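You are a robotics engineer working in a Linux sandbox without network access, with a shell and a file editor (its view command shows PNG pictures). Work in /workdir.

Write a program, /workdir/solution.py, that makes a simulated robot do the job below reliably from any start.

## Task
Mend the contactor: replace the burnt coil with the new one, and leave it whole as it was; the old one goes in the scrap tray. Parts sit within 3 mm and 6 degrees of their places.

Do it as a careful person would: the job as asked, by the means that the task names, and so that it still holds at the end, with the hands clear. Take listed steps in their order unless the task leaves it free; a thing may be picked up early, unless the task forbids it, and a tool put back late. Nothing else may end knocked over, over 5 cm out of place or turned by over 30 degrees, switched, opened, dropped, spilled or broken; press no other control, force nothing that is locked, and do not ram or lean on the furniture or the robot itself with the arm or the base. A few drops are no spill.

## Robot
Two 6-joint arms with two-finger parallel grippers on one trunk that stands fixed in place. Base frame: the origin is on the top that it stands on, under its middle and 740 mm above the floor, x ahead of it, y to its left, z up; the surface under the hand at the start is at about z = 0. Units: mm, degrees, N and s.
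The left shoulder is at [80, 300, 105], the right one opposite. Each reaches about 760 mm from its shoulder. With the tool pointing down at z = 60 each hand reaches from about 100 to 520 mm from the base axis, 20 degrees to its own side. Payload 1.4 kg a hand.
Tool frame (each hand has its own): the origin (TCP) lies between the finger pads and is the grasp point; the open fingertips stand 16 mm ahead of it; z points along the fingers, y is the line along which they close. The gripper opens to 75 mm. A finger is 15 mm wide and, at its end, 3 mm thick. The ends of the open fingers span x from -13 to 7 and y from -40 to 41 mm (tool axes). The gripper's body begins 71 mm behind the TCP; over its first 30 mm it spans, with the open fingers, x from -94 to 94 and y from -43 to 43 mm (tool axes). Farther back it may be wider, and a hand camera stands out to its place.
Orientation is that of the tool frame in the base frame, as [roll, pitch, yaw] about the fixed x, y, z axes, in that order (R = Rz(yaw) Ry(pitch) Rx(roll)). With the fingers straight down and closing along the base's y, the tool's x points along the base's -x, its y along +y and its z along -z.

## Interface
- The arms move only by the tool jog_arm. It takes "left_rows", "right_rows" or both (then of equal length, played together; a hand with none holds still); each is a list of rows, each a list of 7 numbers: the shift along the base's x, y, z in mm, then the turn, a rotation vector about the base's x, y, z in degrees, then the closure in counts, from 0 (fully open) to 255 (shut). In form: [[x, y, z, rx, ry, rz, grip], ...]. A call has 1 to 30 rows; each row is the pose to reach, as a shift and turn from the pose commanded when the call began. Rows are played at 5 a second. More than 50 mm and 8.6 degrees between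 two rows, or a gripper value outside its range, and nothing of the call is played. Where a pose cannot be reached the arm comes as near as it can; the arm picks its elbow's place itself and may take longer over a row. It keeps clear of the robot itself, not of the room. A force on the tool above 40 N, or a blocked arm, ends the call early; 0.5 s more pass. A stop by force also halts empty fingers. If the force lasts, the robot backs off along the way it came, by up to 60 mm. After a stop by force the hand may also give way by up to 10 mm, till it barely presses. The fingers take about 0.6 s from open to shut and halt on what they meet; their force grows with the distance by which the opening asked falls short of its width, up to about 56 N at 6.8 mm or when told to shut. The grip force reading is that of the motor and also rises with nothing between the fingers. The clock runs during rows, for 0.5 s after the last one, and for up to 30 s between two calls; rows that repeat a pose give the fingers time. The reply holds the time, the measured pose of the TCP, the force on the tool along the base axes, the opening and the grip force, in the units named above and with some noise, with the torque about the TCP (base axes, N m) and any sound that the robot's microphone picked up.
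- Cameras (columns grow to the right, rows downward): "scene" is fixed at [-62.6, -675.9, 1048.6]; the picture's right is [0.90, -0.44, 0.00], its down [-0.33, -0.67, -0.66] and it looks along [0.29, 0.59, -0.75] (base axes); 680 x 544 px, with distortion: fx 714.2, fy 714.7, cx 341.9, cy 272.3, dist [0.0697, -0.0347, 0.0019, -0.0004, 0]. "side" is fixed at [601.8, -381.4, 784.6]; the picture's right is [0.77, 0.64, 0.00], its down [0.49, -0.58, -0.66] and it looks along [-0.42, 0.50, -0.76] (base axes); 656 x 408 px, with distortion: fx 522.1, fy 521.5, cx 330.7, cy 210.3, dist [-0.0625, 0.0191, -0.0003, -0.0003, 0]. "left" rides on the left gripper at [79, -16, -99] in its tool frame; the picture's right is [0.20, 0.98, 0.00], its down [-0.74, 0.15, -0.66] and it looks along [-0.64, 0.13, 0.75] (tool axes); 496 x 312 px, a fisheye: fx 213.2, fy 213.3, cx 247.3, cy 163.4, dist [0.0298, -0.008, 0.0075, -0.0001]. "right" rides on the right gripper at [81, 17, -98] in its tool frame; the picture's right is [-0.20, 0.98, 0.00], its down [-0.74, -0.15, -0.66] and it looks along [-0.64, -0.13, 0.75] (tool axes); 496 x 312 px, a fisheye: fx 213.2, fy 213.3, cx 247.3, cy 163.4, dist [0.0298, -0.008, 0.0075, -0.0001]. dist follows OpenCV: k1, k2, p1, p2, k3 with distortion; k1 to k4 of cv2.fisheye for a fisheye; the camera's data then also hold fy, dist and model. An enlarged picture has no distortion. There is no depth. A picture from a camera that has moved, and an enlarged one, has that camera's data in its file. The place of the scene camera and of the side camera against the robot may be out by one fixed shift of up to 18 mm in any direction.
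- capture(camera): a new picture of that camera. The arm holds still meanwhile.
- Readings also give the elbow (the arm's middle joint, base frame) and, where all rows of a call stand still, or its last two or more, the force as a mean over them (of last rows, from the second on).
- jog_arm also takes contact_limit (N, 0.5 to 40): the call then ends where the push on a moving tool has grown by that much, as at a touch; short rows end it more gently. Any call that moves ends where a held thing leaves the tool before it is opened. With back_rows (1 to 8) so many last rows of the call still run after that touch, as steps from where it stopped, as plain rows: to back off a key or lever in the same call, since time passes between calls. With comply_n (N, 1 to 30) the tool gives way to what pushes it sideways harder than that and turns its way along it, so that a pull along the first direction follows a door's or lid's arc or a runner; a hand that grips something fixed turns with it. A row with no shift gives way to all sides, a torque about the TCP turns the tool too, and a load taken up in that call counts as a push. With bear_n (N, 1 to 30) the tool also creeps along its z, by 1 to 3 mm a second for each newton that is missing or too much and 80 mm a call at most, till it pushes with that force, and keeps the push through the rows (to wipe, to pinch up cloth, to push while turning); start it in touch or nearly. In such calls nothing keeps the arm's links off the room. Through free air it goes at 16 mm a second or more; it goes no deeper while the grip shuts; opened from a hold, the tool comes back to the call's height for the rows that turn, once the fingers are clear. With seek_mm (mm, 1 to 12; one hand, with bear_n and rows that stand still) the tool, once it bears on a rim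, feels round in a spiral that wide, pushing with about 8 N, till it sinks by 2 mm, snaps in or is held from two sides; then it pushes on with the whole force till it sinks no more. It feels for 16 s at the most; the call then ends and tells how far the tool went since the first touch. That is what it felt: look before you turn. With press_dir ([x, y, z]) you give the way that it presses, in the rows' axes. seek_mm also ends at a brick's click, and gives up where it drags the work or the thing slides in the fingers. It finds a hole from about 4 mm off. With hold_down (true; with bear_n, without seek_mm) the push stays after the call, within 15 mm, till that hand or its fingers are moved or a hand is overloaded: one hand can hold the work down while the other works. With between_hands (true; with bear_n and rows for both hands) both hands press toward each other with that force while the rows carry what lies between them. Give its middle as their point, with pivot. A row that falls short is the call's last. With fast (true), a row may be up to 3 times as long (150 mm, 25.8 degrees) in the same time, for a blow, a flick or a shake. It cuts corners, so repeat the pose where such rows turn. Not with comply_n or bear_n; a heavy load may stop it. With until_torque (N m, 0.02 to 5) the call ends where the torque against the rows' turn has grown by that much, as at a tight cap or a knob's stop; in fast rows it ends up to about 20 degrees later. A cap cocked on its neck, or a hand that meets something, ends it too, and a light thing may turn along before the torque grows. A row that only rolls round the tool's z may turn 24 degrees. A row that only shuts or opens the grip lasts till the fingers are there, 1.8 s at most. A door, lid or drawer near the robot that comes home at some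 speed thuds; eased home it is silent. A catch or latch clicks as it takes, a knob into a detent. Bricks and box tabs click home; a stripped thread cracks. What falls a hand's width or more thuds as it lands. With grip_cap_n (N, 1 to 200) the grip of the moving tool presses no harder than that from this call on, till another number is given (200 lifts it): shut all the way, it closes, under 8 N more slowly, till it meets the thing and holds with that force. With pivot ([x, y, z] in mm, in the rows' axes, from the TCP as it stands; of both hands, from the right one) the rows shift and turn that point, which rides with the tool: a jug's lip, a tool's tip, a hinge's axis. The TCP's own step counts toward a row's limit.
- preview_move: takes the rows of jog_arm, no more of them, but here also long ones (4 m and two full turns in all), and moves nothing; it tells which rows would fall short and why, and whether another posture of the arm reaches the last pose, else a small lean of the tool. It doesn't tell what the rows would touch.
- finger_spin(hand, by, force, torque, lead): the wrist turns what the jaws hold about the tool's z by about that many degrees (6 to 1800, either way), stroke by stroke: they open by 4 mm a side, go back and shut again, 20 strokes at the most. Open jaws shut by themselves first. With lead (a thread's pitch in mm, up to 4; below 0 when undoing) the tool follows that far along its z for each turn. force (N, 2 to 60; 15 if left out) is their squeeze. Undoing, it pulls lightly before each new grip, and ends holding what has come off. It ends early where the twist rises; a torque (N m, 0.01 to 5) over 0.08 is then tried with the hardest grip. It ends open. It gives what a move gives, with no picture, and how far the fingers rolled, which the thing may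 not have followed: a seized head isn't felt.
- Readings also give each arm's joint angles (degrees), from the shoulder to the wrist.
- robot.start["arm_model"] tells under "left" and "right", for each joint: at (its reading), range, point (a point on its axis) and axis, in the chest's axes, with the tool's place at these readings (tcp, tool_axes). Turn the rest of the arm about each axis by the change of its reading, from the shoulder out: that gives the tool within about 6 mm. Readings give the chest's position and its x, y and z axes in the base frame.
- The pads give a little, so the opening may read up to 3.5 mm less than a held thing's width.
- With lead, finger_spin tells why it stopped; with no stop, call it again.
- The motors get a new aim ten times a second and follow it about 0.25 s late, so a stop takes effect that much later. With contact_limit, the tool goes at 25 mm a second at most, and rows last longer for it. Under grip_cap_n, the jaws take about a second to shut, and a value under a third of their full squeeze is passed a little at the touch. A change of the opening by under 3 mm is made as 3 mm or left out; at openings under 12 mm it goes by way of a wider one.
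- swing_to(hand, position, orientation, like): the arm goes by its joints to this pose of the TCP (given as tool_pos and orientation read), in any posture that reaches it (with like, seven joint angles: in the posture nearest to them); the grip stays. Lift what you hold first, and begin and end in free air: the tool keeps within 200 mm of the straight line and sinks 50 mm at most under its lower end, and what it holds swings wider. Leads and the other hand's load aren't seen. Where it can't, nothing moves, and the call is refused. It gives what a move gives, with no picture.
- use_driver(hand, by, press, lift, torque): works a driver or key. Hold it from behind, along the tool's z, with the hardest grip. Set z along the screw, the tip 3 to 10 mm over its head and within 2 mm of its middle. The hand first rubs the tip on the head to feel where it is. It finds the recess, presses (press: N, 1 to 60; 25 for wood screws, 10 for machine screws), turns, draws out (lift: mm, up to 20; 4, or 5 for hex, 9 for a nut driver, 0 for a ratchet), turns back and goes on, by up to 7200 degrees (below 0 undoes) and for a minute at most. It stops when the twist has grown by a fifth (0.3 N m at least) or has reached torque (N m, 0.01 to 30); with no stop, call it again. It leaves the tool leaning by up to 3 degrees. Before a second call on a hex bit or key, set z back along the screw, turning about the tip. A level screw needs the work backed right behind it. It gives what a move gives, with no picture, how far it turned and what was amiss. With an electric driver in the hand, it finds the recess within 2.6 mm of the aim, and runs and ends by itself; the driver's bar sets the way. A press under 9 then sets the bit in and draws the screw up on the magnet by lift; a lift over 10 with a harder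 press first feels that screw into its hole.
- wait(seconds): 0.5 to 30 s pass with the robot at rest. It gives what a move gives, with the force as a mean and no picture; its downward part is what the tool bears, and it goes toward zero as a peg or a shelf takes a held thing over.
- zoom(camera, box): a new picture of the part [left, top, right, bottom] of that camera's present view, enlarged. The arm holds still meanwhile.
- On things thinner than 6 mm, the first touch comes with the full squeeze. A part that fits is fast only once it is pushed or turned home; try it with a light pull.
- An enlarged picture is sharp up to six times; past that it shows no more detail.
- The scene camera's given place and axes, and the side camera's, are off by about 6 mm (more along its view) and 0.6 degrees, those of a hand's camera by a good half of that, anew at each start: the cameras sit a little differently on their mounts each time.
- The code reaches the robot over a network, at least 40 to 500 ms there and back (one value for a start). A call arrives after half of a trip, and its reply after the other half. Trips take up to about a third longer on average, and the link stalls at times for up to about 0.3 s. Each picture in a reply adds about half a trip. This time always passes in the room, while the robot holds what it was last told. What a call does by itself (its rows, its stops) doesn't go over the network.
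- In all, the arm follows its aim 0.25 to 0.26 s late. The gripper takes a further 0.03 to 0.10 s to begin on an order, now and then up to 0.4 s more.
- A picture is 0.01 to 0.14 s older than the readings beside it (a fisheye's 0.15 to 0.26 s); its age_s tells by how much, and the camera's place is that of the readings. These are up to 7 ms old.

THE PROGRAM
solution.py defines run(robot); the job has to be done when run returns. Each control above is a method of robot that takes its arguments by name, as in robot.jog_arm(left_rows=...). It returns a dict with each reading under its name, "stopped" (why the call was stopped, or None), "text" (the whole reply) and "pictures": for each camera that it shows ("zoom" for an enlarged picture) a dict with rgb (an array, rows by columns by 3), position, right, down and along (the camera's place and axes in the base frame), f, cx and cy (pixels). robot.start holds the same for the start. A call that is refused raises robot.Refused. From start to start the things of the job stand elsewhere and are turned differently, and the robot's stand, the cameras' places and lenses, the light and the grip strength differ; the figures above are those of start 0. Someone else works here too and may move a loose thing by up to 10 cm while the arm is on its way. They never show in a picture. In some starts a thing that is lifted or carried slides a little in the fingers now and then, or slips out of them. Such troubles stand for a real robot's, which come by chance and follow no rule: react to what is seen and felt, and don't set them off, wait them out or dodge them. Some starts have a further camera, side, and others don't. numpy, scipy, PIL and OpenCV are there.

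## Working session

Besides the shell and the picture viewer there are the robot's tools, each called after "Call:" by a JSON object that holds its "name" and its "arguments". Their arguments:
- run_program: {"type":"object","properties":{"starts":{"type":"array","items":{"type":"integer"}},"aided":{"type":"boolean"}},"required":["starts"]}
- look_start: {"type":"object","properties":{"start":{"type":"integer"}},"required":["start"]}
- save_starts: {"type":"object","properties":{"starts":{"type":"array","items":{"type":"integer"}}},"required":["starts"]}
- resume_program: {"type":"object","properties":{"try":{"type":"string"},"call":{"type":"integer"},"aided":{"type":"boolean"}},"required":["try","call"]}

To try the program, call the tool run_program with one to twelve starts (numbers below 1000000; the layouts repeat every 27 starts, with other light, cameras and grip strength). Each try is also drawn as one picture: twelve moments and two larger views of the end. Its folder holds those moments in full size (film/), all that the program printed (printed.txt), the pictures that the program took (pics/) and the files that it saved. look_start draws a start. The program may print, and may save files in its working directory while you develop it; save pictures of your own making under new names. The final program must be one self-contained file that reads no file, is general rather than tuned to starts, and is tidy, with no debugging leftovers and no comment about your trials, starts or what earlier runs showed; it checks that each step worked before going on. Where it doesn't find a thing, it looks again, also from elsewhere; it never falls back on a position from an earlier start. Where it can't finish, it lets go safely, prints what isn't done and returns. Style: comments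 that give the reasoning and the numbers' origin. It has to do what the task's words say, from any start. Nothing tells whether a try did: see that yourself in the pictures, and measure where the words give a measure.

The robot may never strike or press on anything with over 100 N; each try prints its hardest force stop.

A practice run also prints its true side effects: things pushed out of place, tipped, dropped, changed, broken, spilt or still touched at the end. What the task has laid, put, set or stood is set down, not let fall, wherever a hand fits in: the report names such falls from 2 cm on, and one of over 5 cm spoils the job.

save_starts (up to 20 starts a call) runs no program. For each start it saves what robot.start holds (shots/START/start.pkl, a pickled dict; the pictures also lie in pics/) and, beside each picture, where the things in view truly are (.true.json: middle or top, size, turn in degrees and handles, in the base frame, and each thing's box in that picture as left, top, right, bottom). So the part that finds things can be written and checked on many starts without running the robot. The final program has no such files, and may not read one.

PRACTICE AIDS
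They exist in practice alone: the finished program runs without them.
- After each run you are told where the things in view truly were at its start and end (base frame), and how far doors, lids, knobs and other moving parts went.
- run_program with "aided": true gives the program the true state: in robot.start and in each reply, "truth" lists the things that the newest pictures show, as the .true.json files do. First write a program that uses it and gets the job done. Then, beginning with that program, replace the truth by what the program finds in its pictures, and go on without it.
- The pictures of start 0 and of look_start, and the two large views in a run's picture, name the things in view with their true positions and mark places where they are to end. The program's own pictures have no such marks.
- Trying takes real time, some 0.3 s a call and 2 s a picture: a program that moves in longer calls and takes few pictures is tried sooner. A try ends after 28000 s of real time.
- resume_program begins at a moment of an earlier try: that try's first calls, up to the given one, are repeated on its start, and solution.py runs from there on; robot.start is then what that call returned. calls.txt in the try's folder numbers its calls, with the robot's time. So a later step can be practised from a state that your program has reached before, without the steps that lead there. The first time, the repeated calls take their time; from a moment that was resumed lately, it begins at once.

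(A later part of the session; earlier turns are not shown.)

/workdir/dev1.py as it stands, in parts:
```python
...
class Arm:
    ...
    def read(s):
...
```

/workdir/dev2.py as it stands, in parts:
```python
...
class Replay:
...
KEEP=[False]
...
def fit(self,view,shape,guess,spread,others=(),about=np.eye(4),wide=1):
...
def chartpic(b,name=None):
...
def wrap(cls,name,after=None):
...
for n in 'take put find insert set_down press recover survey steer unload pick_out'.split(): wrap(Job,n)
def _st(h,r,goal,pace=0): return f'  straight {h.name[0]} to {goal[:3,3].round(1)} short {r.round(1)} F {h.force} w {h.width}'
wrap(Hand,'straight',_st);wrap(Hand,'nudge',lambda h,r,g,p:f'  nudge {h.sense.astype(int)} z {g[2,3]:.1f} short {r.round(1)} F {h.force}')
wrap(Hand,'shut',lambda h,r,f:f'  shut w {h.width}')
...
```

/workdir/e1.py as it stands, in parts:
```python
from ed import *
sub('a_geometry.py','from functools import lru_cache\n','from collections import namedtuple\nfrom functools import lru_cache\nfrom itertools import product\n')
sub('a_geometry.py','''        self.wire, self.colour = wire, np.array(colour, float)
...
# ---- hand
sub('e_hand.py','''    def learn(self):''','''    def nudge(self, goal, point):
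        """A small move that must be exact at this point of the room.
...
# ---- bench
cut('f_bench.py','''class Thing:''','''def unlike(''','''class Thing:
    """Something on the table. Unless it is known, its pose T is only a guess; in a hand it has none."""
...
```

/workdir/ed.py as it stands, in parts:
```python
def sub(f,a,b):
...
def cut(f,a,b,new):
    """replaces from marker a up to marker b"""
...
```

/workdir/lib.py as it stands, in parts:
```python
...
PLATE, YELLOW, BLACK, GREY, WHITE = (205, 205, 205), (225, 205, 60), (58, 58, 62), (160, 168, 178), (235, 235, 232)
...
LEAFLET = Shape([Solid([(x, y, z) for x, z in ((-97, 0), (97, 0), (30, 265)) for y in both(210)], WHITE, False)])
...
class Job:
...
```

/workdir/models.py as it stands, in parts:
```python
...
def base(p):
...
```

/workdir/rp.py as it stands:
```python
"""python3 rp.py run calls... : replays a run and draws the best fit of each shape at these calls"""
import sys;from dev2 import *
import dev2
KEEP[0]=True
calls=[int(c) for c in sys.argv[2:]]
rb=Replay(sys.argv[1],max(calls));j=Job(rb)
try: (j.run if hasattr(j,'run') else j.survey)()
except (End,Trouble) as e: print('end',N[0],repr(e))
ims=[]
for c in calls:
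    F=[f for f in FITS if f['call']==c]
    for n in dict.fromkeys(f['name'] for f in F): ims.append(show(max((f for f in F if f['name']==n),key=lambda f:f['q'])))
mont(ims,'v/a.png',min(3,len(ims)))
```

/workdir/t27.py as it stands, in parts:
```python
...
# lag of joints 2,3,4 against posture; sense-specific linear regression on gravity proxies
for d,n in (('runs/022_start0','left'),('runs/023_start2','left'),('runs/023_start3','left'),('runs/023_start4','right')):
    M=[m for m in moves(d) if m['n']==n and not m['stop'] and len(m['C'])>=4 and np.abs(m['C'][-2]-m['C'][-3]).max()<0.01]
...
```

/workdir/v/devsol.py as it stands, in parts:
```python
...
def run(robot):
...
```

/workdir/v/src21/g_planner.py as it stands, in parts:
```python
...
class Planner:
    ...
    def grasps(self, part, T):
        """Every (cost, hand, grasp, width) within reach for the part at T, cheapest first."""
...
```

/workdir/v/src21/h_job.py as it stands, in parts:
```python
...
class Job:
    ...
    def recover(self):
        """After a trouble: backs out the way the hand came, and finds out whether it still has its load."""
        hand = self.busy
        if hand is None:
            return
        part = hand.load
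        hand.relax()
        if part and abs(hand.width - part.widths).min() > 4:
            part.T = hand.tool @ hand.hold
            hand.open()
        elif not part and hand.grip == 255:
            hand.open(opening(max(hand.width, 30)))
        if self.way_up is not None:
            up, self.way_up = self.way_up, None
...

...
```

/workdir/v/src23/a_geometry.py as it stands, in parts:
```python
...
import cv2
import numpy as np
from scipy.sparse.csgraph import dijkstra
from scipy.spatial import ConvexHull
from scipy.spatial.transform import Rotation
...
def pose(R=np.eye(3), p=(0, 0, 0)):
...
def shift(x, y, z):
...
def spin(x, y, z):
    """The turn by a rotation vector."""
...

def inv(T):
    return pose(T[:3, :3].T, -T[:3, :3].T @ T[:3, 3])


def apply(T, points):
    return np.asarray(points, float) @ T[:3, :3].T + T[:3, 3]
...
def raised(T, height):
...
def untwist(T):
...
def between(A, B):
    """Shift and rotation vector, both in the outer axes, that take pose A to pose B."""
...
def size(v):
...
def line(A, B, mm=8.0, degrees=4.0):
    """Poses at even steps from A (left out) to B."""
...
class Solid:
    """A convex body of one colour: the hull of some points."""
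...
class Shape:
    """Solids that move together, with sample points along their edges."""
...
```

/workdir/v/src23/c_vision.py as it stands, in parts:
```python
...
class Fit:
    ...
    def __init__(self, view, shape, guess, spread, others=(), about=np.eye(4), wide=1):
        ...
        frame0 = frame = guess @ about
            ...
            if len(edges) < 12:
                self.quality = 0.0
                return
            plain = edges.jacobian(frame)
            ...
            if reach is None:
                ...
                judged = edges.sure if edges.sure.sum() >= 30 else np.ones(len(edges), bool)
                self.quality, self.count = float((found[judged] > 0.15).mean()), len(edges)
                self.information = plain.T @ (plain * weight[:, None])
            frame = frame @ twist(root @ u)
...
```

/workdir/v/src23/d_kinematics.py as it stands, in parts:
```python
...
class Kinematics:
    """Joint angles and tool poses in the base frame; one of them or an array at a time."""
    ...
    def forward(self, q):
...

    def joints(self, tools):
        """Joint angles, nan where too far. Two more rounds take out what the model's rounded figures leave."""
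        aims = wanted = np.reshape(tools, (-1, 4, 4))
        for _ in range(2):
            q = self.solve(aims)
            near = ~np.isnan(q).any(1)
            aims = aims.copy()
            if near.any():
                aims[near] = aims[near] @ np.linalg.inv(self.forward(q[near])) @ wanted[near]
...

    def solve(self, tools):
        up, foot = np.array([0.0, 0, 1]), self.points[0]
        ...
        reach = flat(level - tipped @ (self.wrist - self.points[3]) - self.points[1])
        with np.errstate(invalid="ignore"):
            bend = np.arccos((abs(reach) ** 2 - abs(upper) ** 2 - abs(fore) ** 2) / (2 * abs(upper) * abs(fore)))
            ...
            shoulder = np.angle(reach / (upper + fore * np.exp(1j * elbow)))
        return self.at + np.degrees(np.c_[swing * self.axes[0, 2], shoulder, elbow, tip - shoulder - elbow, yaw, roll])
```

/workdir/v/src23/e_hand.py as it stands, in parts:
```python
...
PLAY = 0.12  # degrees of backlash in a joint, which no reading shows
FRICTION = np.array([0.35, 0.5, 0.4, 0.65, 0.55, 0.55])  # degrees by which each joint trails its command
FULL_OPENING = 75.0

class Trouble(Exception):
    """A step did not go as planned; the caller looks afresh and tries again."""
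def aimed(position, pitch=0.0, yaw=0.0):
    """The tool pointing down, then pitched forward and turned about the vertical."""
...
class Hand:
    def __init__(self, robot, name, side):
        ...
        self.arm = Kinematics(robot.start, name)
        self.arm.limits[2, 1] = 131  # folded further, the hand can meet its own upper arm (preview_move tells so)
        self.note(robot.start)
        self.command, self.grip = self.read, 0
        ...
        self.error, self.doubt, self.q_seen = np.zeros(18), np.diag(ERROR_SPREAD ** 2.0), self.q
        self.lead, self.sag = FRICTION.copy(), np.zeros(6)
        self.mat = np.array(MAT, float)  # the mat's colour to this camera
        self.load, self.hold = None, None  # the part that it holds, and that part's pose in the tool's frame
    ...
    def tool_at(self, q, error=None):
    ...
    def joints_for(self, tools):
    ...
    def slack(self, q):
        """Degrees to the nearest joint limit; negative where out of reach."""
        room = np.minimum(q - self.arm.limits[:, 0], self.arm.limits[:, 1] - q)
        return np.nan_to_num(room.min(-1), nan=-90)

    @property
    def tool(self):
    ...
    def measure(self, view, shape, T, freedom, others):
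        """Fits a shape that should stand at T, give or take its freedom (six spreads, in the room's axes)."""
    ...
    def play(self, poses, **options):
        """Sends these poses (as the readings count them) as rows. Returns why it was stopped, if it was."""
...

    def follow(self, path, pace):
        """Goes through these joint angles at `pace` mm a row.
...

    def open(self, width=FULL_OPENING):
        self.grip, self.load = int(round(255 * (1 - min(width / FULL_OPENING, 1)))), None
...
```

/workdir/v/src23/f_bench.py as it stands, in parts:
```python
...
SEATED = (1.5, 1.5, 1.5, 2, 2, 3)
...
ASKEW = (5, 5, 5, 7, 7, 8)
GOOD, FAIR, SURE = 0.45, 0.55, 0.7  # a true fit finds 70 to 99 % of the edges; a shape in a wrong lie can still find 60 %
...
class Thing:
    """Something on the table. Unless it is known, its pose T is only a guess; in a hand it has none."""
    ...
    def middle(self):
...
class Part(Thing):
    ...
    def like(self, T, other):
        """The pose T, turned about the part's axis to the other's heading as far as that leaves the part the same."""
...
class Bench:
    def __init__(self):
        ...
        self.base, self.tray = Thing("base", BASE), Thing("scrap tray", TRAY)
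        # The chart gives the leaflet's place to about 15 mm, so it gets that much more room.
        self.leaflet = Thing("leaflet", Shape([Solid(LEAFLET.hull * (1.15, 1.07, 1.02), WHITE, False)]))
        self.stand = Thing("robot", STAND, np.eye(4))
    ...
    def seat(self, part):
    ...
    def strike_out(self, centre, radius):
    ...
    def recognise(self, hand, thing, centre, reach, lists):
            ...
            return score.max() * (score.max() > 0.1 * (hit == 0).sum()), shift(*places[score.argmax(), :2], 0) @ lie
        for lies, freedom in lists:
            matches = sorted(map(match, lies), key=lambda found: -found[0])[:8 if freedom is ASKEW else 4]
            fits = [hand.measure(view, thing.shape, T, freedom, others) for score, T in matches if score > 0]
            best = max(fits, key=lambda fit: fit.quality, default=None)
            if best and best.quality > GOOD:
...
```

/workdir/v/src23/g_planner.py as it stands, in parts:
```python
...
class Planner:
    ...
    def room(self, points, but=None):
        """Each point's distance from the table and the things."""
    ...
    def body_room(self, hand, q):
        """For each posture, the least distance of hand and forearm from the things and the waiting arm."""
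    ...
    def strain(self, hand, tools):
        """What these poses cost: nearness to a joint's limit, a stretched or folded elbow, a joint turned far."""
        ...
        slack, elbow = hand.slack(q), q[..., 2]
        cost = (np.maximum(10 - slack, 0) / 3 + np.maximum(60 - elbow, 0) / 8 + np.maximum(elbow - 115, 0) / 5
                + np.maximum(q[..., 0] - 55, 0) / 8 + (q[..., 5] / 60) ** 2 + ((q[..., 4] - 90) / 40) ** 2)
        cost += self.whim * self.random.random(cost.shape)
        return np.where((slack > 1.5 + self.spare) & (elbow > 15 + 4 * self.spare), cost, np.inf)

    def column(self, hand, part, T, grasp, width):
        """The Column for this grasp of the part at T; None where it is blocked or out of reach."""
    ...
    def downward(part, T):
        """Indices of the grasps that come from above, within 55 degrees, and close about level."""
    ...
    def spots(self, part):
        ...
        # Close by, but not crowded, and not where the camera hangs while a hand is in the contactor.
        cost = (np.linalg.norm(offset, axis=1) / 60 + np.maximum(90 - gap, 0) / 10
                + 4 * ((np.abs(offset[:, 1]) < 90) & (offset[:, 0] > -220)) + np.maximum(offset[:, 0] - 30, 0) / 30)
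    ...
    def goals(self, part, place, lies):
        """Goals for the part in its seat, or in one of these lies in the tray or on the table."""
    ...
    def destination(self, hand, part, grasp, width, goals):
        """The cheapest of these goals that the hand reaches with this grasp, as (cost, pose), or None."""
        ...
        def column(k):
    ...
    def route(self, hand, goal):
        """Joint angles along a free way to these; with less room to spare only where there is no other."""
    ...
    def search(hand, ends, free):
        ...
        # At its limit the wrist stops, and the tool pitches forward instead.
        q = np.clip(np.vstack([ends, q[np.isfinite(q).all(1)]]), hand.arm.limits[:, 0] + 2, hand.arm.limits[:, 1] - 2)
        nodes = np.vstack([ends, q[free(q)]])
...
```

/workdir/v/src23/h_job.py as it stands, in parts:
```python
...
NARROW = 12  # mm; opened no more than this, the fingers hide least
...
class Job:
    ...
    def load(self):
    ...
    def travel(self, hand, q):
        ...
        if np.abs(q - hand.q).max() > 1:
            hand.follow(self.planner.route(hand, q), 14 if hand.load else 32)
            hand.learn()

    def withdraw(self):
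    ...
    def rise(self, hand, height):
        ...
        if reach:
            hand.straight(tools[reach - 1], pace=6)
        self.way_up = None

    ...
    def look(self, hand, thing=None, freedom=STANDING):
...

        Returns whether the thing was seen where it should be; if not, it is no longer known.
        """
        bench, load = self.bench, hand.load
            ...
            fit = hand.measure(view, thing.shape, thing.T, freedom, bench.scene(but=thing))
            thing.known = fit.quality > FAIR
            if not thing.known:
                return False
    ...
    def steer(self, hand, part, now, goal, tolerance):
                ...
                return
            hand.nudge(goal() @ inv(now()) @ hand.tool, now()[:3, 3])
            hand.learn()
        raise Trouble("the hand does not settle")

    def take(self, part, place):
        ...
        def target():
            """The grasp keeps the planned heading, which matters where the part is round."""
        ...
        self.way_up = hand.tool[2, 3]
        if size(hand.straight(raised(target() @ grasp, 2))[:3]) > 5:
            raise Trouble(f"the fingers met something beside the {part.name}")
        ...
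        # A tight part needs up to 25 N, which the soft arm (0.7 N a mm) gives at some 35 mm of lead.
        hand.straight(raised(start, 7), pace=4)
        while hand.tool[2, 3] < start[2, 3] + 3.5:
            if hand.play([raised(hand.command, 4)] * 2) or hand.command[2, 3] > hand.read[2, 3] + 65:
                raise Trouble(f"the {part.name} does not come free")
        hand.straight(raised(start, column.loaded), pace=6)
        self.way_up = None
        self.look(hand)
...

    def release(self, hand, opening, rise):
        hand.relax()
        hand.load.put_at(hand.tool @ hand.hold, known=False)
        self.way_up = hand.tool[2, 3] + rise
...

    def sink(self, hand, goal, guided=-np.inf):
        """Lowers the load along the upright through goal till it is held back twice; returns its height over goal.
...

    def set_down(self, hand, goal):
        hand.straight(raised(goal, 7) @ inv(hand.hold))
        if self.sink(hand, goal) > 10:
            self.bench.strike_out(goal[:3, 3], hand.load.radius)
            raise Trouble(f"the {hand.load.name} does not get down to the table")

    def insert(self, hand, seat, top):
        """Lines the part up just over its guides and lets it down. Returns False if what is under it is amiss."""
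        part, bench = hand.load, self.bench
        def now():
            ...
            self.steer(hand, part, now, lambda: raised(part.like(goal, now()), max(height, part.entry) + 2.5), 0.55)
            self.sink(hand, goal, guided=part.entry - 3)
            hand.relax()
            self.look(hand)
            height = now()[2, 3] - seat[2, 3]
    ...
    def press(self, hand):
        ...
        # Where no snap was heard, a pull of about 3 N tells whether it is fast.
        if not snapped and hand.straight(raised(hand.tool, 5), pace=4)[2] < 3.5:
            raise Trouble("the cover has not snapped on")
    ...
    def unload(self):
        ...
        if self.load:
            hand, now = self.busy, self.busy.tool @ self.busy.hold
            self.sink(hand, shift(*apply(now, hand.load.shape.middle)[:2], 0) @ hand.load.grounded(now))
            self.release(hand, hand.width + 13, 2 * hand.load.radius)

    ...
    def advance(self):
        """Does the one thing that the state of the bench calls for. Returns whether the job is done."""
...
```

View /workdir/v/a.png

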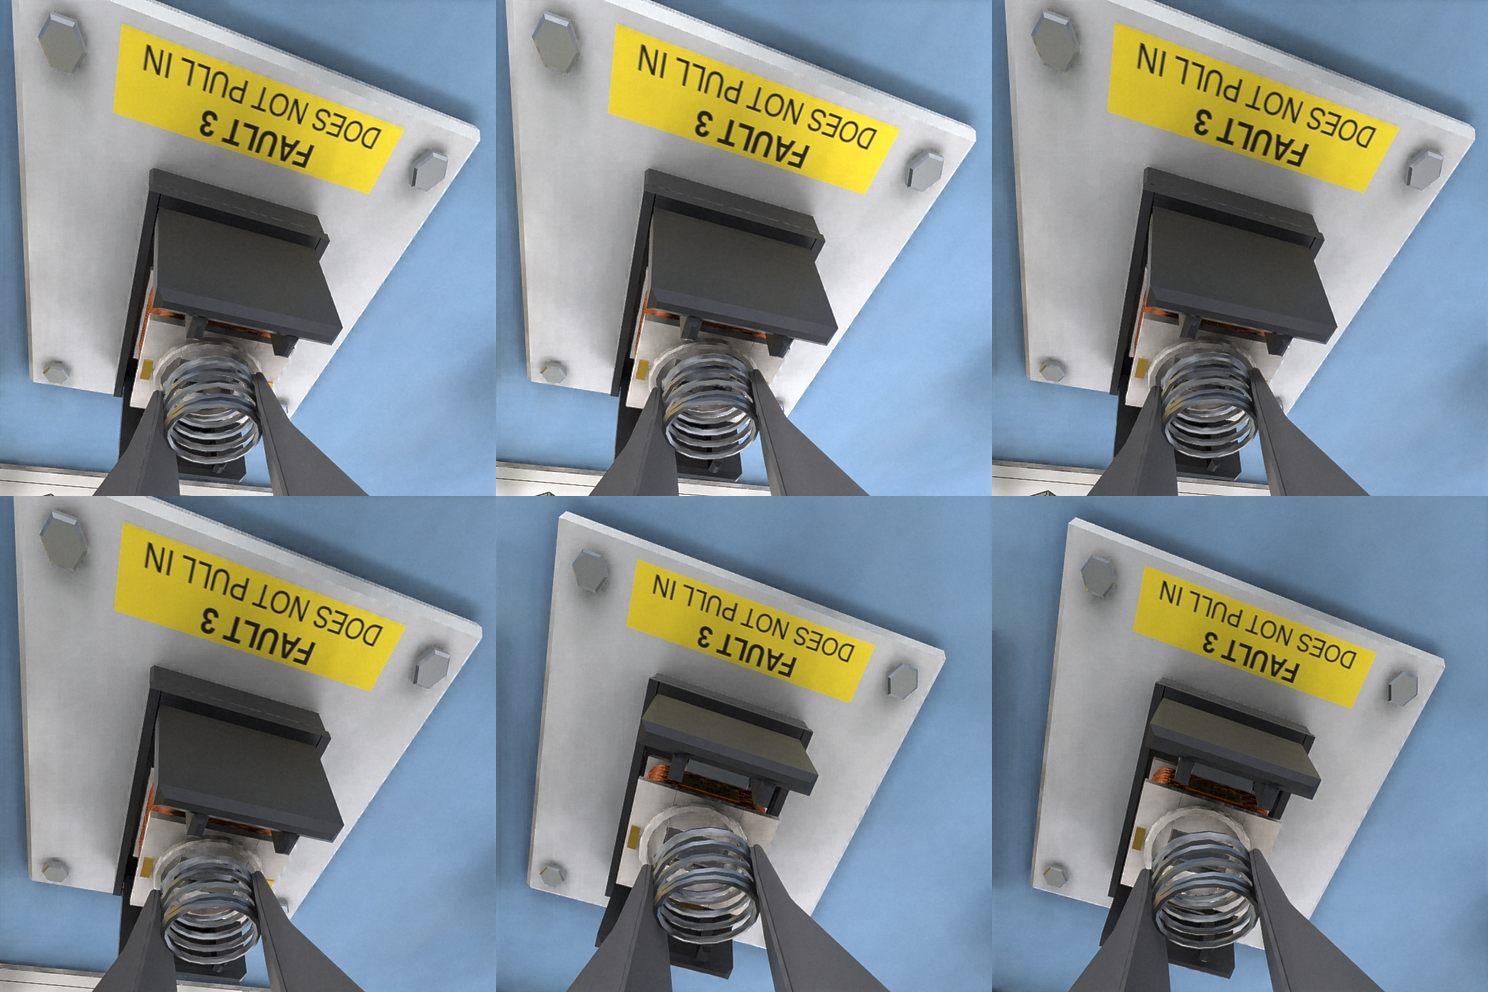

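```bash
cd /workdir && cat > t28.py <<'E'
from dev2 import *
import traceback
rb=Replay('runs/023_start6',74);j=Job(rb)
try:
    while 1: j.advance()
except BaseException as e: print(N[0],''.join(traceback.format_exc().splitlines(1)[-14:])[:900])
h=j.busy;print(h.q,h.read, rb.calls[72][2]['right_joint angles'])
KEEP[0]=True
rb=Replay('runs/023_start5',136);j=Job(rb)
try:
    while 1: j.advance()
except BaseException as e: print(N[0],repr(e))
print([(f['call'],f['name'],f"{np.abs(f['T'][:3,:3]@f['T'][:3,:3].T-np.eye(3)).max():.0e}") for f in FITS if f['call']>110 and f['name']!='BASE'])
E
timeout 500 python3 t28.py; grep -vE '    (fit|gap)' runs/023_start6/log.txt | awk -F'[][]' '$2>=60 && $2<74' | cut -c1-150
```

```text
74     fit = hand.measure(view, thing.shape, thing.T, freedom, bench.scene(but=thing))
  File "/workdir/lib.py", line 713, in measure
    J = np.array([untwist(inv(guess @ about) @ inv(self.tool_at(self.q, self.error + step) @ self.mount) @ T @ about)
                  ~~~~~~~^^^^^^^^^^^^^^^^^^^^^^^^^^^^^^^^^^^^^^^^^^^^^^^^^^^^^^^^^^^^^^^^^^^^^^^^^^^^^^^^^^^^^^^^^^^^
  File "/workdir/lib.py", line 54, in untwist
    return np.r_[T[:3, 3], Rotation.from_matrix(T[:3, :3]).as_rotvec(degrees=True)]
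                           ~~~~~~~~~~~~~~~~~~~~^^^^^^^^^^^
  File "scipy/spatial/transform/_rotation.pyx", line 1159, in scipy.spatial.transform._rotation.Rotation.from_matrix
    u, s, vh = gufunc(a, signature=signature)
               ~~~~~~^^^^^^^^^^^^^
[68.63   nan   nan   nan 92.79  6.49] [[ -0.43  -0.88   0.2  254.93]
 [ -0.79   0.48   0.38 189.77]
 [ -0.43   0.    -0.9  132.01]
 [  0.     0.     0.     1.  ]] [68.8, 56.8, 0.0, 18.8, 79.1, 92.9, 6.6]
135 Trouble('the work is not seen')
[(111, 'SPRING', '6e-15'), (113, 'SPRING', '2e-14'), (117, 'SPRING', '7e-14'), (119, 'SPRING', '2e-13'), (129, 'SPRING', '6e-13'), (132, 'OLD_COIL', '2e-15'), (135, 'OLD_COIL', '4e-15')]
[62] !! jog_arm None ['heard: pop']
[63]   straight r to [341.6 -18.9 177.1] short [ 2.1  0.2  4.3  0.9 -0.9 -0.2] F [-0.7 -1.8 -2.6] w 55.5
[64] > put right table t=153.8
[64]   leaving table [262. 196.   0.   0.   0.  60.] q=[68. 48. 52. 56. 92.  7.] hold=[ -6.    0.2  57.9  -1.1 -23.3   0.2]
[64]   route right n=30 top=178
[67] > set_down right  t=164.3
[68]   straight r to [258.7 190.9  65. ] short [ 3.   0.4  4.   0.5 -0.2 -0.2] F [2.4 5.9 3.1] w 55.5
[69]   nudge [ 0  1  0 -1  1  0] z 57.0 short [ 1.9 -2.2 -3.4  0.   0.4 -0.2] F [2.9 6.5 3.7]
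[70]   nudge [0 1 0 0 1 0] z 56.4 short [ 1.2 -1.9 -4.  -0.   0.4 -0.1] F [2.4 7.4 5. ]
[73]   straight r to [257.2 191.6 120.4] short [ 0.2 -1.1 -4.1 -0.5  0.3 -0. ] F [ 0.6  1.4 -0.5] w 74.7
numpy/linalg/_linalg.py:2431: RuntimeWarning: invalid value encountered in det
  r = _umath_linalg.det(a, signature=signature)
```

```bash
cd /workdir && awk -F'[][]' '$2>=129 && $2<150' runs/023_start5/log.txt | cut -c1-130 | awk '/fit/{k=$1 $3; if(k==last) next; last=k} {print}' | head -40; timeout 400 python3 rp.py runs/023_start5 132 135 138 139
```

```text
[129]     fit SPRING q=0.89 n=555 f=639 d=[-0.5  0.9  0.7 -0.9 -0.5  1. ]
[129] > take burnt coil tray t=255.2
[129]   taking left q=[ 51.  14. 111.  30. 117.  43.] grasp=[ -7.   0.  22.   0. -35.   0.] w=46 (35, 55, 66)
[129]   route left n=41 top=112
[132]     fit BASE q=0.96 n=1056 f=325 d=[-0.7  1.   0.9  0.2  0.3  0.4]
[132]     fit OLD_COIL q=0.86 n=226 f=325 d=[-1.4  0.2  0.5 -0.5 -0.2 -0.5]
[132]     gap 1.62 -0.49
[133]   straight l to [334.4  36.3  77.6] short [-0.8  1.1  1.3 -0.  -0.1 -0. ] F [ 1.4 -3.2  0.2] w 65.9
[134]   straight l to [334.4  36.3  44.6] short [-0.1  1.2 -1.4  0.1  0.1  0. ] F [-0.5  0.2 -0.7] w 65.9
[134] > steer left burnt coil    t=271.1
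[135]     fit BASE q=0.97 n=1057 f=282 d=[-0.6 -0.6  0.1 -0.  -0.  -0.1]
[135]     fit OLD_COIL q=0.00 n=0 f=282 d=[0. 0. 0. 0. 0. 0.]
[135] !! TROUBLE in steer: the work is not seen
[135] > recover  t=271.1
[137]   straight l to [335.4  35.9  76.3] short [-0.9 -1.8  1.6 -0.1  0.  -0. ] F [ 0.5 -0.7 -0.6] w 65.9
[137] > find burnt coil t=274.8
[137] > pick_out left burnt coil   t=274.8
[138]   route left n=34 top=189
[141]     fit BASE q=0.87 n=1600 f=910 d=[ 0.5 -3.1 -0.6 -0.2  0.1 -0.3]
[141] > pick_out left burnt coil    t=289.1
[142]   route left n=33 top=191
[144]     fit BASE q=0.84 n=1519 f=790 d=[ 0.6  1.6  0.2  0.  -0.   0.1]
[145]   route left n=33 top=190
[147]     fit BASE q=0.89 n=1598 f=905 d=[-0.6 -0.7 -0.4  0.   0.1 -0. ]
[148]   route left n=71 top=188
[149]   route right n=50 top=176
end 139 End()
```

View /workdir/v/a.png

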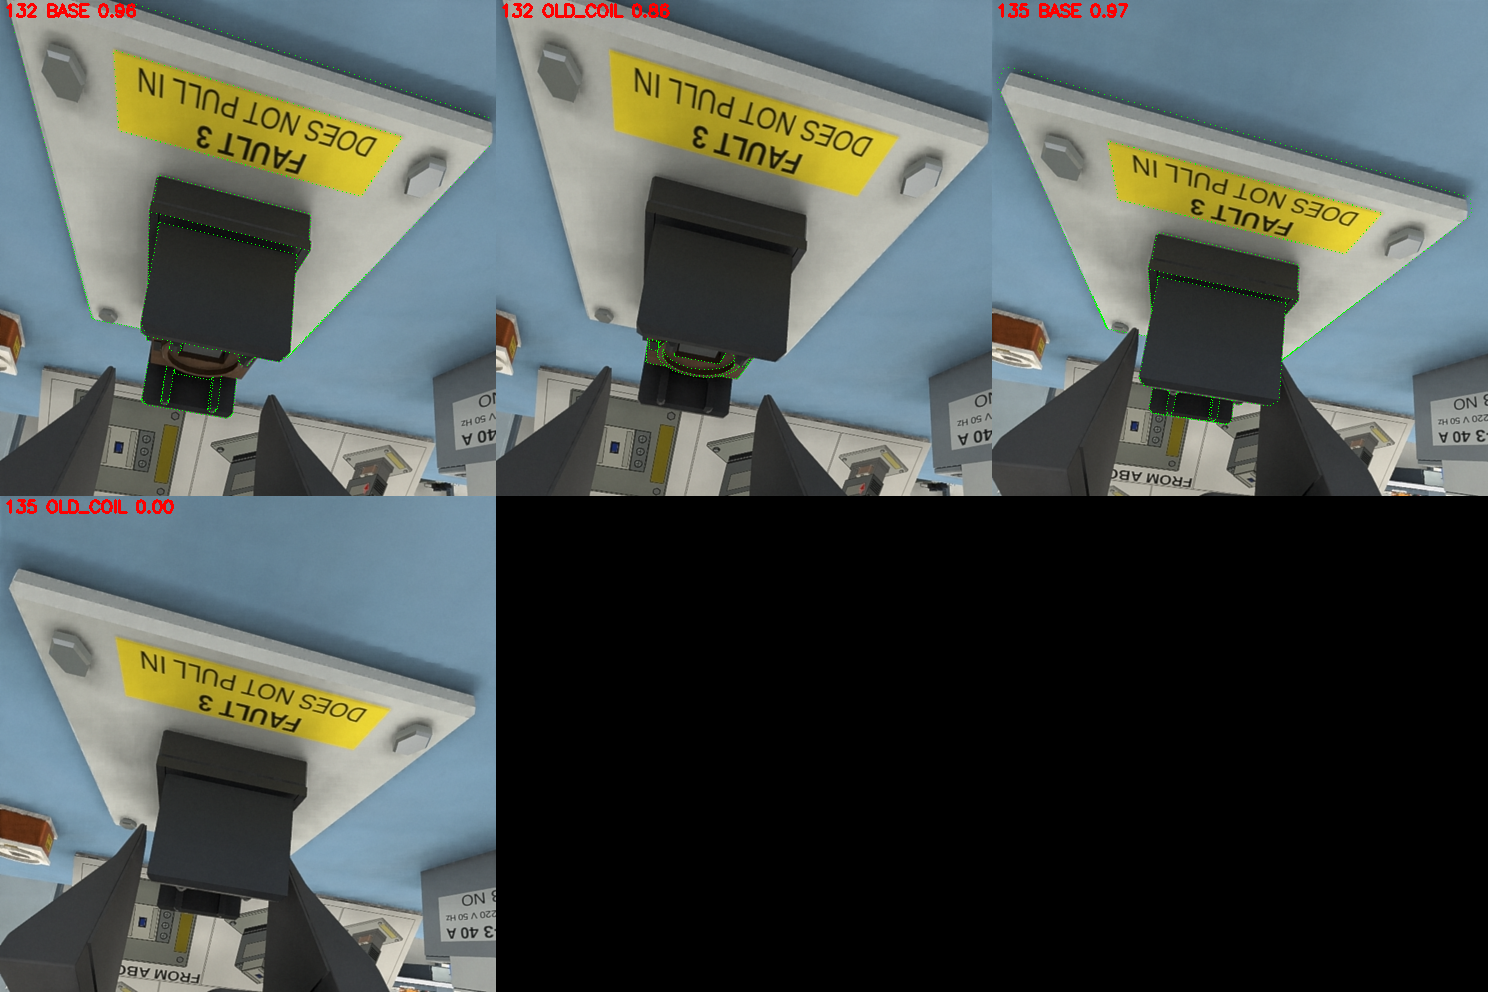

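```bash
cd /workdir && cat > t29.py <<'E'
from dev2 import *
def replay(d,n):
    rb=Replay(d,n);j=Job(rb)
    try: j.run()
    except End: pass
    return j
j=replay('runs/023_start4',252);b=j.bench;p=j.planner;part=b.carrier
print(untwist(part.T),untwist(b.leaflet.T),untwist(b.base.T),[c.middle.round() for c in b.clutter])
ims=[chartpic(b)]
def why(j,part):
  b=j.bench;p=j.planner
  for h in j.hands:
    for k in p.downward(part,part.T):
        g=part.grasps[k];T=part.T@g;s=p.strain(h,T[None])[0]
        if np.isfinite(s) and round(untwist(g@spin(0,180,0))[4])%10==0 and part.widths[k]<50:
            q=h.joints_for(T[None]);c=p.column(h,part,part.T,g,part.widths[k])
            e=c and p.destination(h,part,g,part.widths[k],p.goals(part,PL,part.rests[:1]))
            print(h.name[0],untwist(g@spin(0,180,0))[3:].round(),q[0].round(),f'{s:.1f} {part.awkward[k]:.1f} body {p.body_room(h,q)[0]:.0f}',c and tuple(map(int,c)),e and round(e[0],1))
PL='seat';why(j,part)
j=replay('runs/023_start5',129);ims.append(chartpic(j.bench));PL='tray';why(j,j.bench.old)
cv2.imwrite('v/a.png',np.hstack(ims))
E
timeout 550 python3 t29.py
```

```text
[ 380.09 -196.01   48.8   -16.11  178.89   -0.18] [506.72  33.19   0.     0.     0.    -7.  ] [306.47 -56.97   0.     0.     0.     2.71] [array([ 196., -538.,   28.])]
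r [  0. 180.   0.] [14. 24. 99. 58. 88.  3.] 0.8 19.5 body -36 None None
r [  0. 170.   0.] [ 15.  15. 111.  45.  89.   3.] 0.8 18.5 body -16 None None
r [  0. 160.   0.] [ 16.   7. 122.  32.  91.   4.] 1.8 17.5 body 2 None None
r [  -0. -160.   -0.] [13. 44. 74. 83. 86.  2.] 2.2 14.5 body -65 None None
r [  -0. -170.   -0.] [14. 34. 87. 70. 87.  2.] 0.4 15.5 body -47 None None
l [ 0. 10.  0.] [38. 45. 61. 81. 85. 35.] 1.3 3.0 body 28 None None
l [ 0. -0.  0.] [40. 36. 74. 68. 91. 38.] 0.4 2.0 body 26 (35, 55, 66) None
l [  0. -10.   0.] [43. 28. 86. 57. 98. 40.] 0.5 1.0 body 35 (35, 55, 66) None
l [  0. -20.   0.] [ 46.  21.  97.  46. 105.  42.] 0.6 0.0 body 39 (35, 55, 66) None
l [  0. -30.   0.] [ 49.  16. 106.  35. 113.  43.] 0.9 1.0 body 31 (35, 55, 66) 4.0
l [  0. -40.   0.] [ 53.  12. 115.  24. 122.  43.] 1.2 2.0 body 24 None None
l [  0. -50.   0.] [ 56.   9. 123.  11. 130.  42.] 4.2 3.0 body 23 None None
l [ -0.  -0. -90.] [ 47.  36.  73.  70.  91. -45.] 0.6 2.0 body 48 None None
l [-20. -20. -88.] [ 39.  20.  99.  44.  72. -50.] 0.9 0.5 body 36 None None
r [ 0. -0.  0.] [46. 47. 55. 75. 91. 41.] 1.1 2.0 body 48 None None
r [  0. -10.   0.] [49. 38. 69. 63. 98. 43.] 0.6 1.0 body 27 (35, 55, 66) 13.6
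r [  0. -20.   0.] [ 52.  32.  81.  52. 106.  45.] 0.7 0.0 body 35 (35, 55, 66) 12.0
r [  0. -30.   0.] [ 55.  26.  91.  41. 115.  46.] 1.0 1.0 body 31 (35, 55, 66) None
r [  0. -40.   0.] [ 58.  23. 101.  30. 123.  46.] 1.7 2.0 body 20 None None
r [  0. -50.   0.] [ 62.  20. 109.  18. 132.  44.] 2.5 3.0 body 23 None None
r [ 0. -0. 90.] [ 52.  48.  53.  77.  90. -43.] 1.4 2.0 body 39 None None
r [ 20. -20.  88.] [ 46.  28.  89.  44.  72. -46.] 0.8 0.5 body 36 None None
```

View /workdir/v/a.png

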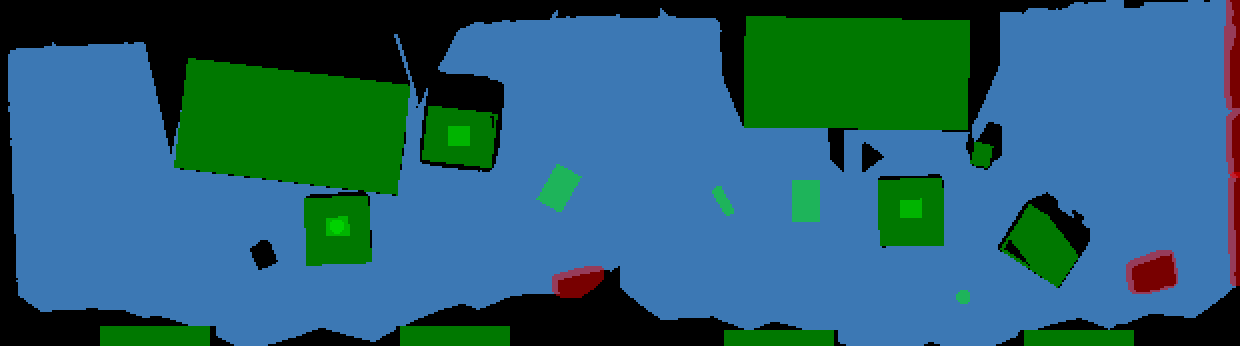

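```bash
cd /workdir && awk -F'[][]' '$2>=100 && $2<107' runs/023_start4/log.txt | cut -c1-130 | head -40; timeout 400 python3 rp.py runs/023_start4 105 106
```

```text
[100]     fit CARRIER q=0.90 n=344 f=447 d=[ 0.2 -0.8  0.1  0.3 -0.3  0.2]
[100]     fit BASE q=0.98 n=1126 f=447 d=[-0.5 -0.4  0.4 -0.   0.1 -0. ]
[100] > put right table t=233.0
[100]   leaving table [ 310. -284.    0.    0.    0.    0.] q=[  1.   6. 120.  56.  88.   0.] hold=[-5.2  0.1 36.1 -0.8  0.2 -0.6]
[100]   route right n=28 top=131
[101] !! jog_arm stopped in row 15 (right hand): the held thing left the tool; the commanded pose is now the measured one []
[101] !! TROUBLE in put: stopped in row 15 (right hand): the held thing left the tool; the commanded pose is now the measured one
[101] > recover  t=239.9
[104]   straight r to [ 320.6 -218.3  120. ] short [-2.  -1.2  2.5 -0.   0.3 -0.1] F [ 1.8 -0.1  0.5] w 12.2
[104] > find carrier t=245.2
[104] > pick_out right carrier   t=245.2
[105]     fit CARRIER q=0.90 n=425 f=371 d=[ 9.7 -0.9 -0.4  0.5  1.3  3.5]
[105]     fit CARRIER q=0.90 n=425 f=371 d=[-9.7  0.9 -0.4 -0.5 -1.3  3.5]
[106]     fit CARRIER q=0.77 n=405 f=916 d=[ 1.5 -0.1  2.4 -0.3 -1.5 -0.3]
[106]     fit CARRIER q=0.77 n=405 f=916 d=[ 0.3  0.   0.4  0.   0.1 -0. ]
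[106] > take spring table t=245.2
[106]   taking right q=[ 42.  10. 106.  51.  90.   8.] grasp=[ -5.  -3.  22.   4. -15.  30.] w=30 (30, 25, 50)
[106]   route right n=20 top=116
end 106 End()
```

View /workdir/v/a.png

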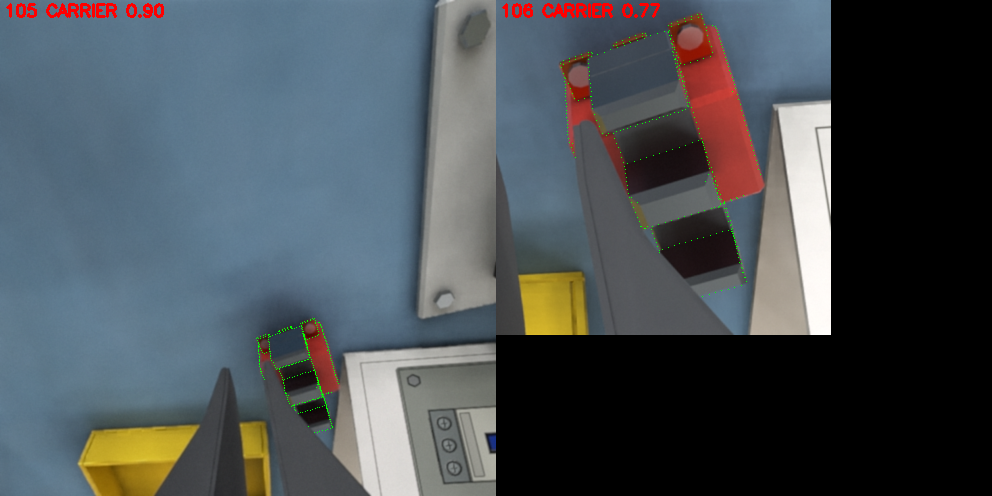

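```bash
cd /workdir && python3 - <<'E'
from ed import *
sub('a_geometry.py','''def inv(T):
    return pose(T[:3, :3].T, -T[:3, :3].T @ T[:3, 3])


''','')
sub('a_geometry.py','import numpy as np\n','import numpy as np\nfrom numpy.linalg import inv\n')
# kinematics: never nan
cut('d_kinematics.py','    def joints(self, tools):','    def solve(','''    def joints(self, tools):
        """Joint angles; too far gives a straight elbow. Two more rounds take out what the model's rounding leaves."""
        aims = wanted = np.reshape(tools, (-1, 4, 4))
        for _ in range(2):
            aims = aims @ inv(self.forward(self.solve(aims))) @ wanted
        return self.solve(aims).reshape(np.shape(tools)[:-2] + (6,))

''')
cut('d_kinematics.py','        with np.errstate(invalid="ignore"):','        return self.at + np.degrees','''        bend = (abs(reach) ** 2 - abs(upper) ** 2 - abs(fore) ** 2) / (2 * abs(upper) * abs(fore))
        elbow = np.arccos(np.clip(bend, -1, 1)) - np.angle(fore / upper)
        shoulder = np.angle(reach / (upper + fore * np.exp(1j * elbow)))
''')
sub('e_hand.py','''FRICTION = np.array([0.35, 0.5, 0.4, 0.65, 0.55, 0.55])  # degrees by which each joint trails its command
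''','''# Degrees by which each joint's command lies beyond it when it has turned down, and up (from the readings).
# The shoulder's friction grows with its load; its figures hold with the tool 330 mm out.
FRICTION = np.array([(-0.4, -1.0, -0.7, -0.45, -0.45, -0.4), (0.4, 0.55, 0.4, 0.45, 0.5, 0.45)])
SHOULDER = np.eye(6)[1]
''')
sub('e_hand.py','''        self.arm.limits[2, 1] = 131  # folded further, the hand can meet its own upper arm (preview_move tells so)
''','''        # The elbow is straight at about 15 degrees; past 131 the hand can meet its own arm (preview_move tells so).
        self.arm.limits[2] = 28, 131
''')
sub('e_hand.py','        self.lead, self.sag = FRICTION.copy(), np.zeros(6)\n','        self.friction = FRICTION\n')
sub('e_hand.py','''        room = np.minimum(q - self.arm.limits[:, 0], self.arm.limits[:, 1] - q)
        return np.nan_to_num(room.min(-1), nan=-90)
''','''        return np.minimum(q - self.arm.limits[:, 0], self.arm.limits[:, 1] - q).min(-1)
''')
cut('e_hand.py','    def follow(self, path, pace):','    def open(self','''    def loading(self, q):
        """The factor on each joint's friction in these postures."""
        out = np.linalg.norm((self.arm.forward(q)[..., :3, 3] - self.arm.points[0])[..., :2], axis=-1)
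        return 1 + np.multiply.outer(np.maximum(out / 330, 0.5) - 1, SHOULDER)

    def driven(self, q, sense=0):
        """What to command so that the joints, turning in this sense, come to q.

        With no sense a joint rests in the middle of its dead band, where it does not creep.
        """
        low, high = self.friction
        return self.arm.forward(q + self.loading(q) * (high + low + sense * (high - low)) / 2)

    def follow(self, path, pace, free=True):
        """Goes through these joint angles at `pace` mm a row, and rests. A free move tells about the friction."""
        corners = np.vstack([self.q, path])
        tools = self.arm.forward(corners)
        way = np.r_[0, np.cumsum([max(size(d[:3]), 4 * size(d[3:]), 1e-6) for d in map(between, tools, tools[1:])])]
        count = int(np.ceil(1.3 * way[-1] / pace))
        k = np.arange(count + 1) / count
        eased = way[-1] * (k - 0.12 * np.sin(2 * np.pi * k))
        rows = np.array([np.interp(eased, way, joint) for joint in corners.T]).T
        sense = np.sign(np.diff(rows, axis=0)) * (np.ptp(corners, axis=0) > 0.07)
        led = self.driven(rows[1:], sense)
        stop = self.play([*led, led[-1], led[-1], self.driven(rows[-1])])
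        if stop:
            raise Trouble(stop)
        if free:
            self.learn(rows[0], rows[-1], sense[-1])

    def learn(self, start, aim, sense):
        """Half of a joint's miss is chance, half is friction. One that has not moved at all needs more than its miss."""
        miss = aim - self.q
        stuck = (sense * (self.q - start) < 0.3 * sense * (aim - start)) & (sense * miss > 0.12)
        change = np.where(stuck, miss + 0.12 * sense, 0.5 * miss * ((sense != 0) | (np.abs(miss) > 0.3))) / self.loading(aim)
        low, high = np.clip(self.friction + change * np.array([sense <= 0, sense >= 0]), -3, 3)
        self.friction = np.array([np.where(sense > 0, np.minimum(low, high - 0.4), low),
                                  np.where(sense < 0, np.maximum(high, low + 0.4), high)])

    def straight(self, goal, pace=8.0, free=True):
        """Goes along a straight line to a true pose; returns by how much it fell short."""
        path = self.joints_for(line(self.tool, goal))
        if self.slack(path).min() < min(self.slack(self.q), 0) - 1:
            raise Trouble("out of reach")
        self.follow(path, pace, free)
        return between(self.tool, goal)

    def nudge(self, goal, point):
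        """A small move that must be exact at this point of the room; repeated while the readings say that it helps.

        Each joint that moves comes to rest some 0.15 degrees off by chance. So only those are moved that
        leave the least error to be expected, with height and tilt counting less than the place.
        """
        weight = 1 / np.array([0.4, 0.4, 1.2, 1.0, 1.0, 0.7])

        def change(T):
            return weight * untwist(shift(*-point) @ T @ inv(self.tool) @ shift(*point))

        def outcome(joints):
            step = np.linalg.lstsq(J * joints, wanted, rcond=1e-6)[0]
            return size(wanted - J @ step) ** 2 + size(0.15 * J * joints) ** 2, list(step)
        if size(change(goal) / weight) > 9:
            self.straight(goal, pace=5)
        for attempt in range(4):
            J, wanted = np.array([change(T) for T in self.tool_at(self.q + 0.01 * np.eye(6))]).T / 0.01, change(goal)
            expected, step = min(outcome(joints) for joints in product((0, 1), repeat=6) if any(joints))
            if attempt and expected > size(wanted) ** 2 - 1.5 or size(wanted / weight) > 12:
                break
            self.follow([self.q + step], pace=4)

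    def lower(self, most, push=10):
        """Lets the tool down by `most` mm, or till it is held back by `push` mm (0.7 N each); returns whether it was.

        Near the table the shoulder alone moves it about straight down, and more evenly than several joints would.
        """
        q, top = self.q, self.tool[2, 3]
        step = SHOULDER / (top - self.tool_at(q + SHOULDER)[2, 3])
        for depth in np.arange(3, most + push + 4, 3):
            stop = self.play([self.driven(q + depth * step, SHOULDER)] * 2)
            if stop:
                raise Trouble(stop)
            sunk = top - self.tool[2, 3]
            if sunk > most or depth - sunk > push:
                break
        self.relax()
        return sunk <= most

    def relax(self):
        """Takes the command back to where the tool is, so that it no longer pushes."""
        self.play([self.driven(self.q)])

''')
sub('c_vision.py',"                self.quality, self.count = float((found[judged] > 0.15).mean()), len(edges)\n",
"                # A few points fit something by chance, so ten more count as not found.\n                self.quality, self.count = (found[judged] > 0.15).sum() / (judged.sum() + 10), len(edges)\n")
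sub('c_vision.py',"                self.quality = 0.0\n","                self.quality, self.count = 0.0, 0\n")
sub('g_planner.py','''        cost = (np.maximum(10 - slack, 0) / 3 + np.maximum(60 - elbow, 0) / 8 + np.maximum(elbow - 115, 0) / 5''','''        cost = (np.maximum(10 - slack, 0) / 3 + np.maximum(80 - elbow, 0) / 7 + np.maximum(elbow - 115, 0) / 5''')
sub('g_planner.py',"np.where((slack > 1.5 + self.spare) & (elbow > 15 + 4 * self.spare), cost, np.inf)","np.where(slack > 1.5 + self.spare, cost, np.inf)")
sub('g_planner.py',"np.clip(np.vstack([ends, q[np.isfinite(q).all(1)]]),","np.clip(np.vstack([ends, q]),")
sub('g_planner.py',"np.maximum(90 - gap, 0) / 10","np.maximum(80 - gap, 0) / 12")
sub('f_bench.py','''        # The chart gives the leaflet's place to about 15 mm, so it gets that much more room.
        self.leaflet = Thing("leaflet", Shape([Solid(LEAFLET.hull * (1.15, 1.07, 1.02), WHITE, False)]))''','''        # The chart gives the leaflet's place to about 8 mm, so it gets that much more room.
        self.leaflet = Thing("leaflet", Shape([Solid(LEAFLET.hull * (1.08, 1.04, 1.02), WHITE, False)]))''')
# job
sub('h_job.py','''            hand.follow(self.planner.route(hand, q), 14 if hand.load else 32)
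            hand.learn()
''','''            hand.follow(self.planner.route(hand, q), 14 if hand.load else 32)
''')
sub('h_job.py',"            hand.straight(tools[reach - 1], pace=6)\n","            hand.straight(tools[reach - 1], pace=6, free=False)\n")
sub('h_job.py','''        Returns whether the thing was seen where it should be; if not, it is no longer known.
''','''        Returns whether the thing is where it should be; if not, it is no longer known.
''')
sub('h_job.py','''            thing.known = fit.quality > FAIR
''','''            if fit.count < 60 and fit.quality <= FAIR:
                return thing.known  # it is hidden from here, which tells nothing
            thing.known = fit.quality > FAIR
''')
sub('h_job.py','''            hand.nudge(goal() @ inv(now()) @ hand.tool, now()[:3, 3])
            hand.learn()
''','''            hand.nudge(goal() @ inv(now()) @ hand.tool, now()[:3, 3])
''')
sub('h_job.py',"        if size(hand.straight(raised(target() @ grasp, 2))[:3]) > 5:","        if size(hand.straight(raised(target() @ grasp, 2))[:3]) > 10:")
sub('h_job.py',"        hand.straight(raised(start, 7), pace=4)\n","        hand.straight(raised(start, 7), pace=4, free=False)\n")
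sub('h_job.py',"        hand.straight(raised(start, column.loaded), pace=6)\n","        hand.straight(raised(start, column.loaded), pace=6, free=False)\n")
sub('h_job.py','''    def release(self, hand, opening, rise):
        hand.relax()
''','''    def release(self, hand, opening, rise):
''')
cut('h_job.py','    def sink(self','    def insert(self','''    def set_down(self, hand, goal):
        """Away from the contactor the table's height is known to about 5 mm, so the last stretch goes by touch."""
        hand.straight(raised(goal, 8) @ inv(hand.hold))
        if not hand.lower(25) or (hand.tool @ hand.hold)[2, 3] > goal[2, 3] + 12:
            self.bench.strike_out(goal[:3, 3], hand.load.radius)
            raise Trouble(f"the {hand.load.name} does not get down to the table")

''')
sub('h_job.py','''            self.sink(hand, goal, guided=part.entry - 3)
            hand.relax()
''','''            push = 8 + attempt
            if not hand.lower(now()[2, 3] - seat[2, 3] - part.entry + 3.5, push):
                if part.entry > 8:
                    hand.straight(raised(part.like(seat, now()), 3) @ inv(hand.hold), pace=5, free=False)
                hand.lower(10, push)
''')
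sub('h_job.py',"hand.straight(raised(hand.tool, 5), pace=4)[2] < 3.5","hand.straight(raised(hand.tool, 5), pace=4, free=False)[2] < 3.5")
cut('h_job.py','''            hand, now = self.busy, self.busy.tool @ self.busy.hold''','''            self.release(hand, hand.width + 13''','''            hand = self.busy
            for _ in range(25):
                if hand.straight(raised(hand.tool, -12), pace=5, free=False)[2] < -9:
                    break
            hand.relax()
''')
sub('h_job.py','''        hand.relax()
        if part and hand.width < NARROW:''','''        hand.friction = FRICTION  # what was learned while something was in the way is wrong
        hand.relax()
        if part and hand.width < NARROW:''')
# direct hypotheses
sub('f_bench.py','''        for lies, freedom in lists:
            matches = sorted(map(match, lies), key=lambda found: -found[0])[:8 if freedom is ASKEW else 4]
            fits = [hand.measure(view, thing.shape, T, freedom, others) for score, T in matches if score > 0]
''','''
        def candidates():
            # A part that has slid down into the contactor shows too little to be matched, so its way is tried first.
            if isinstance(thing, Part) and thing.T is not None and size((thing.middle - self.base.T[:3, 3])[:2]) < 40:
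                yield [raised(thing.like(self.seat(thing), thing.T), z) for z in range(0, thing.entry + 4, 4)], SEATED
            for lies, freedom in lists:
                matches = sorted(map(match, lies), key=lambda found: -found[0])[:8 if freedom is ASKEW else 4]
                yield [T for score, T in matches if score > 0], freedom
        for places, freedom in candidates():
            fits = [hand.measure(view, thing.shape, T, freedom, others) for T in places]
''')
s=open('dev2.py').read()
s=s.replace("def _st(h,r,goal,pace=0):","def _st(h,r,goal,pace=0,free=0):")
s=s.replace("""lambda h,r,g,p:f'  nudge {h.sense.astype(int)} z {g[2,3]:.1f} short {r.round(1)} F {h.force}')""","""lambda h,r,g,p:f'  nudge z {g[2,3]:.1f} short {between(h.tool,g).round(1)} F {h.force} fr {h.friction[:,1:3].ravel().round(1)}')
wrap(Hand,'lower',lambda h,r,most,push=0:f'  lower {most:.1f} held={r} z {(h.tool@h.hold)[2,3]:.1f} F {h.force}')""")
open('dev2.py','w').write(s)
E
python3 build.py && python3 -c "
from dev2 import *
import pickle
s,_=pickle.load(open('runs/023_start6/calls.pkl','rb'));K=Kinematics(s,'right');print(K.limits)
print(K.joints(np.array([aimed((x,-300,100)) for x in (400,600,640,700,900,90)])))"
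```

```text
[[-148.  173.]
 [ -88.  118.]
 [   2.  175.]
 [ -88.   88.]
 [   2.  178.]
 [-118.  118.]]
[[  0.    25.05  79.58  75.37  90.     0.  ]
 [ -0.    67.35  13.75  98.9   90.    -0.  ]
 [ -0.    68.71  13.75  97.54  90.    -0.  ]
 [ -0.    70.49  13.75  95.77  90.    -0.  ]
 [ -0.    74.77  13.75  91.49  90.    -0.  ]
 [  0.04 -46.73 138.03  88.7   90.     0.04]]
```

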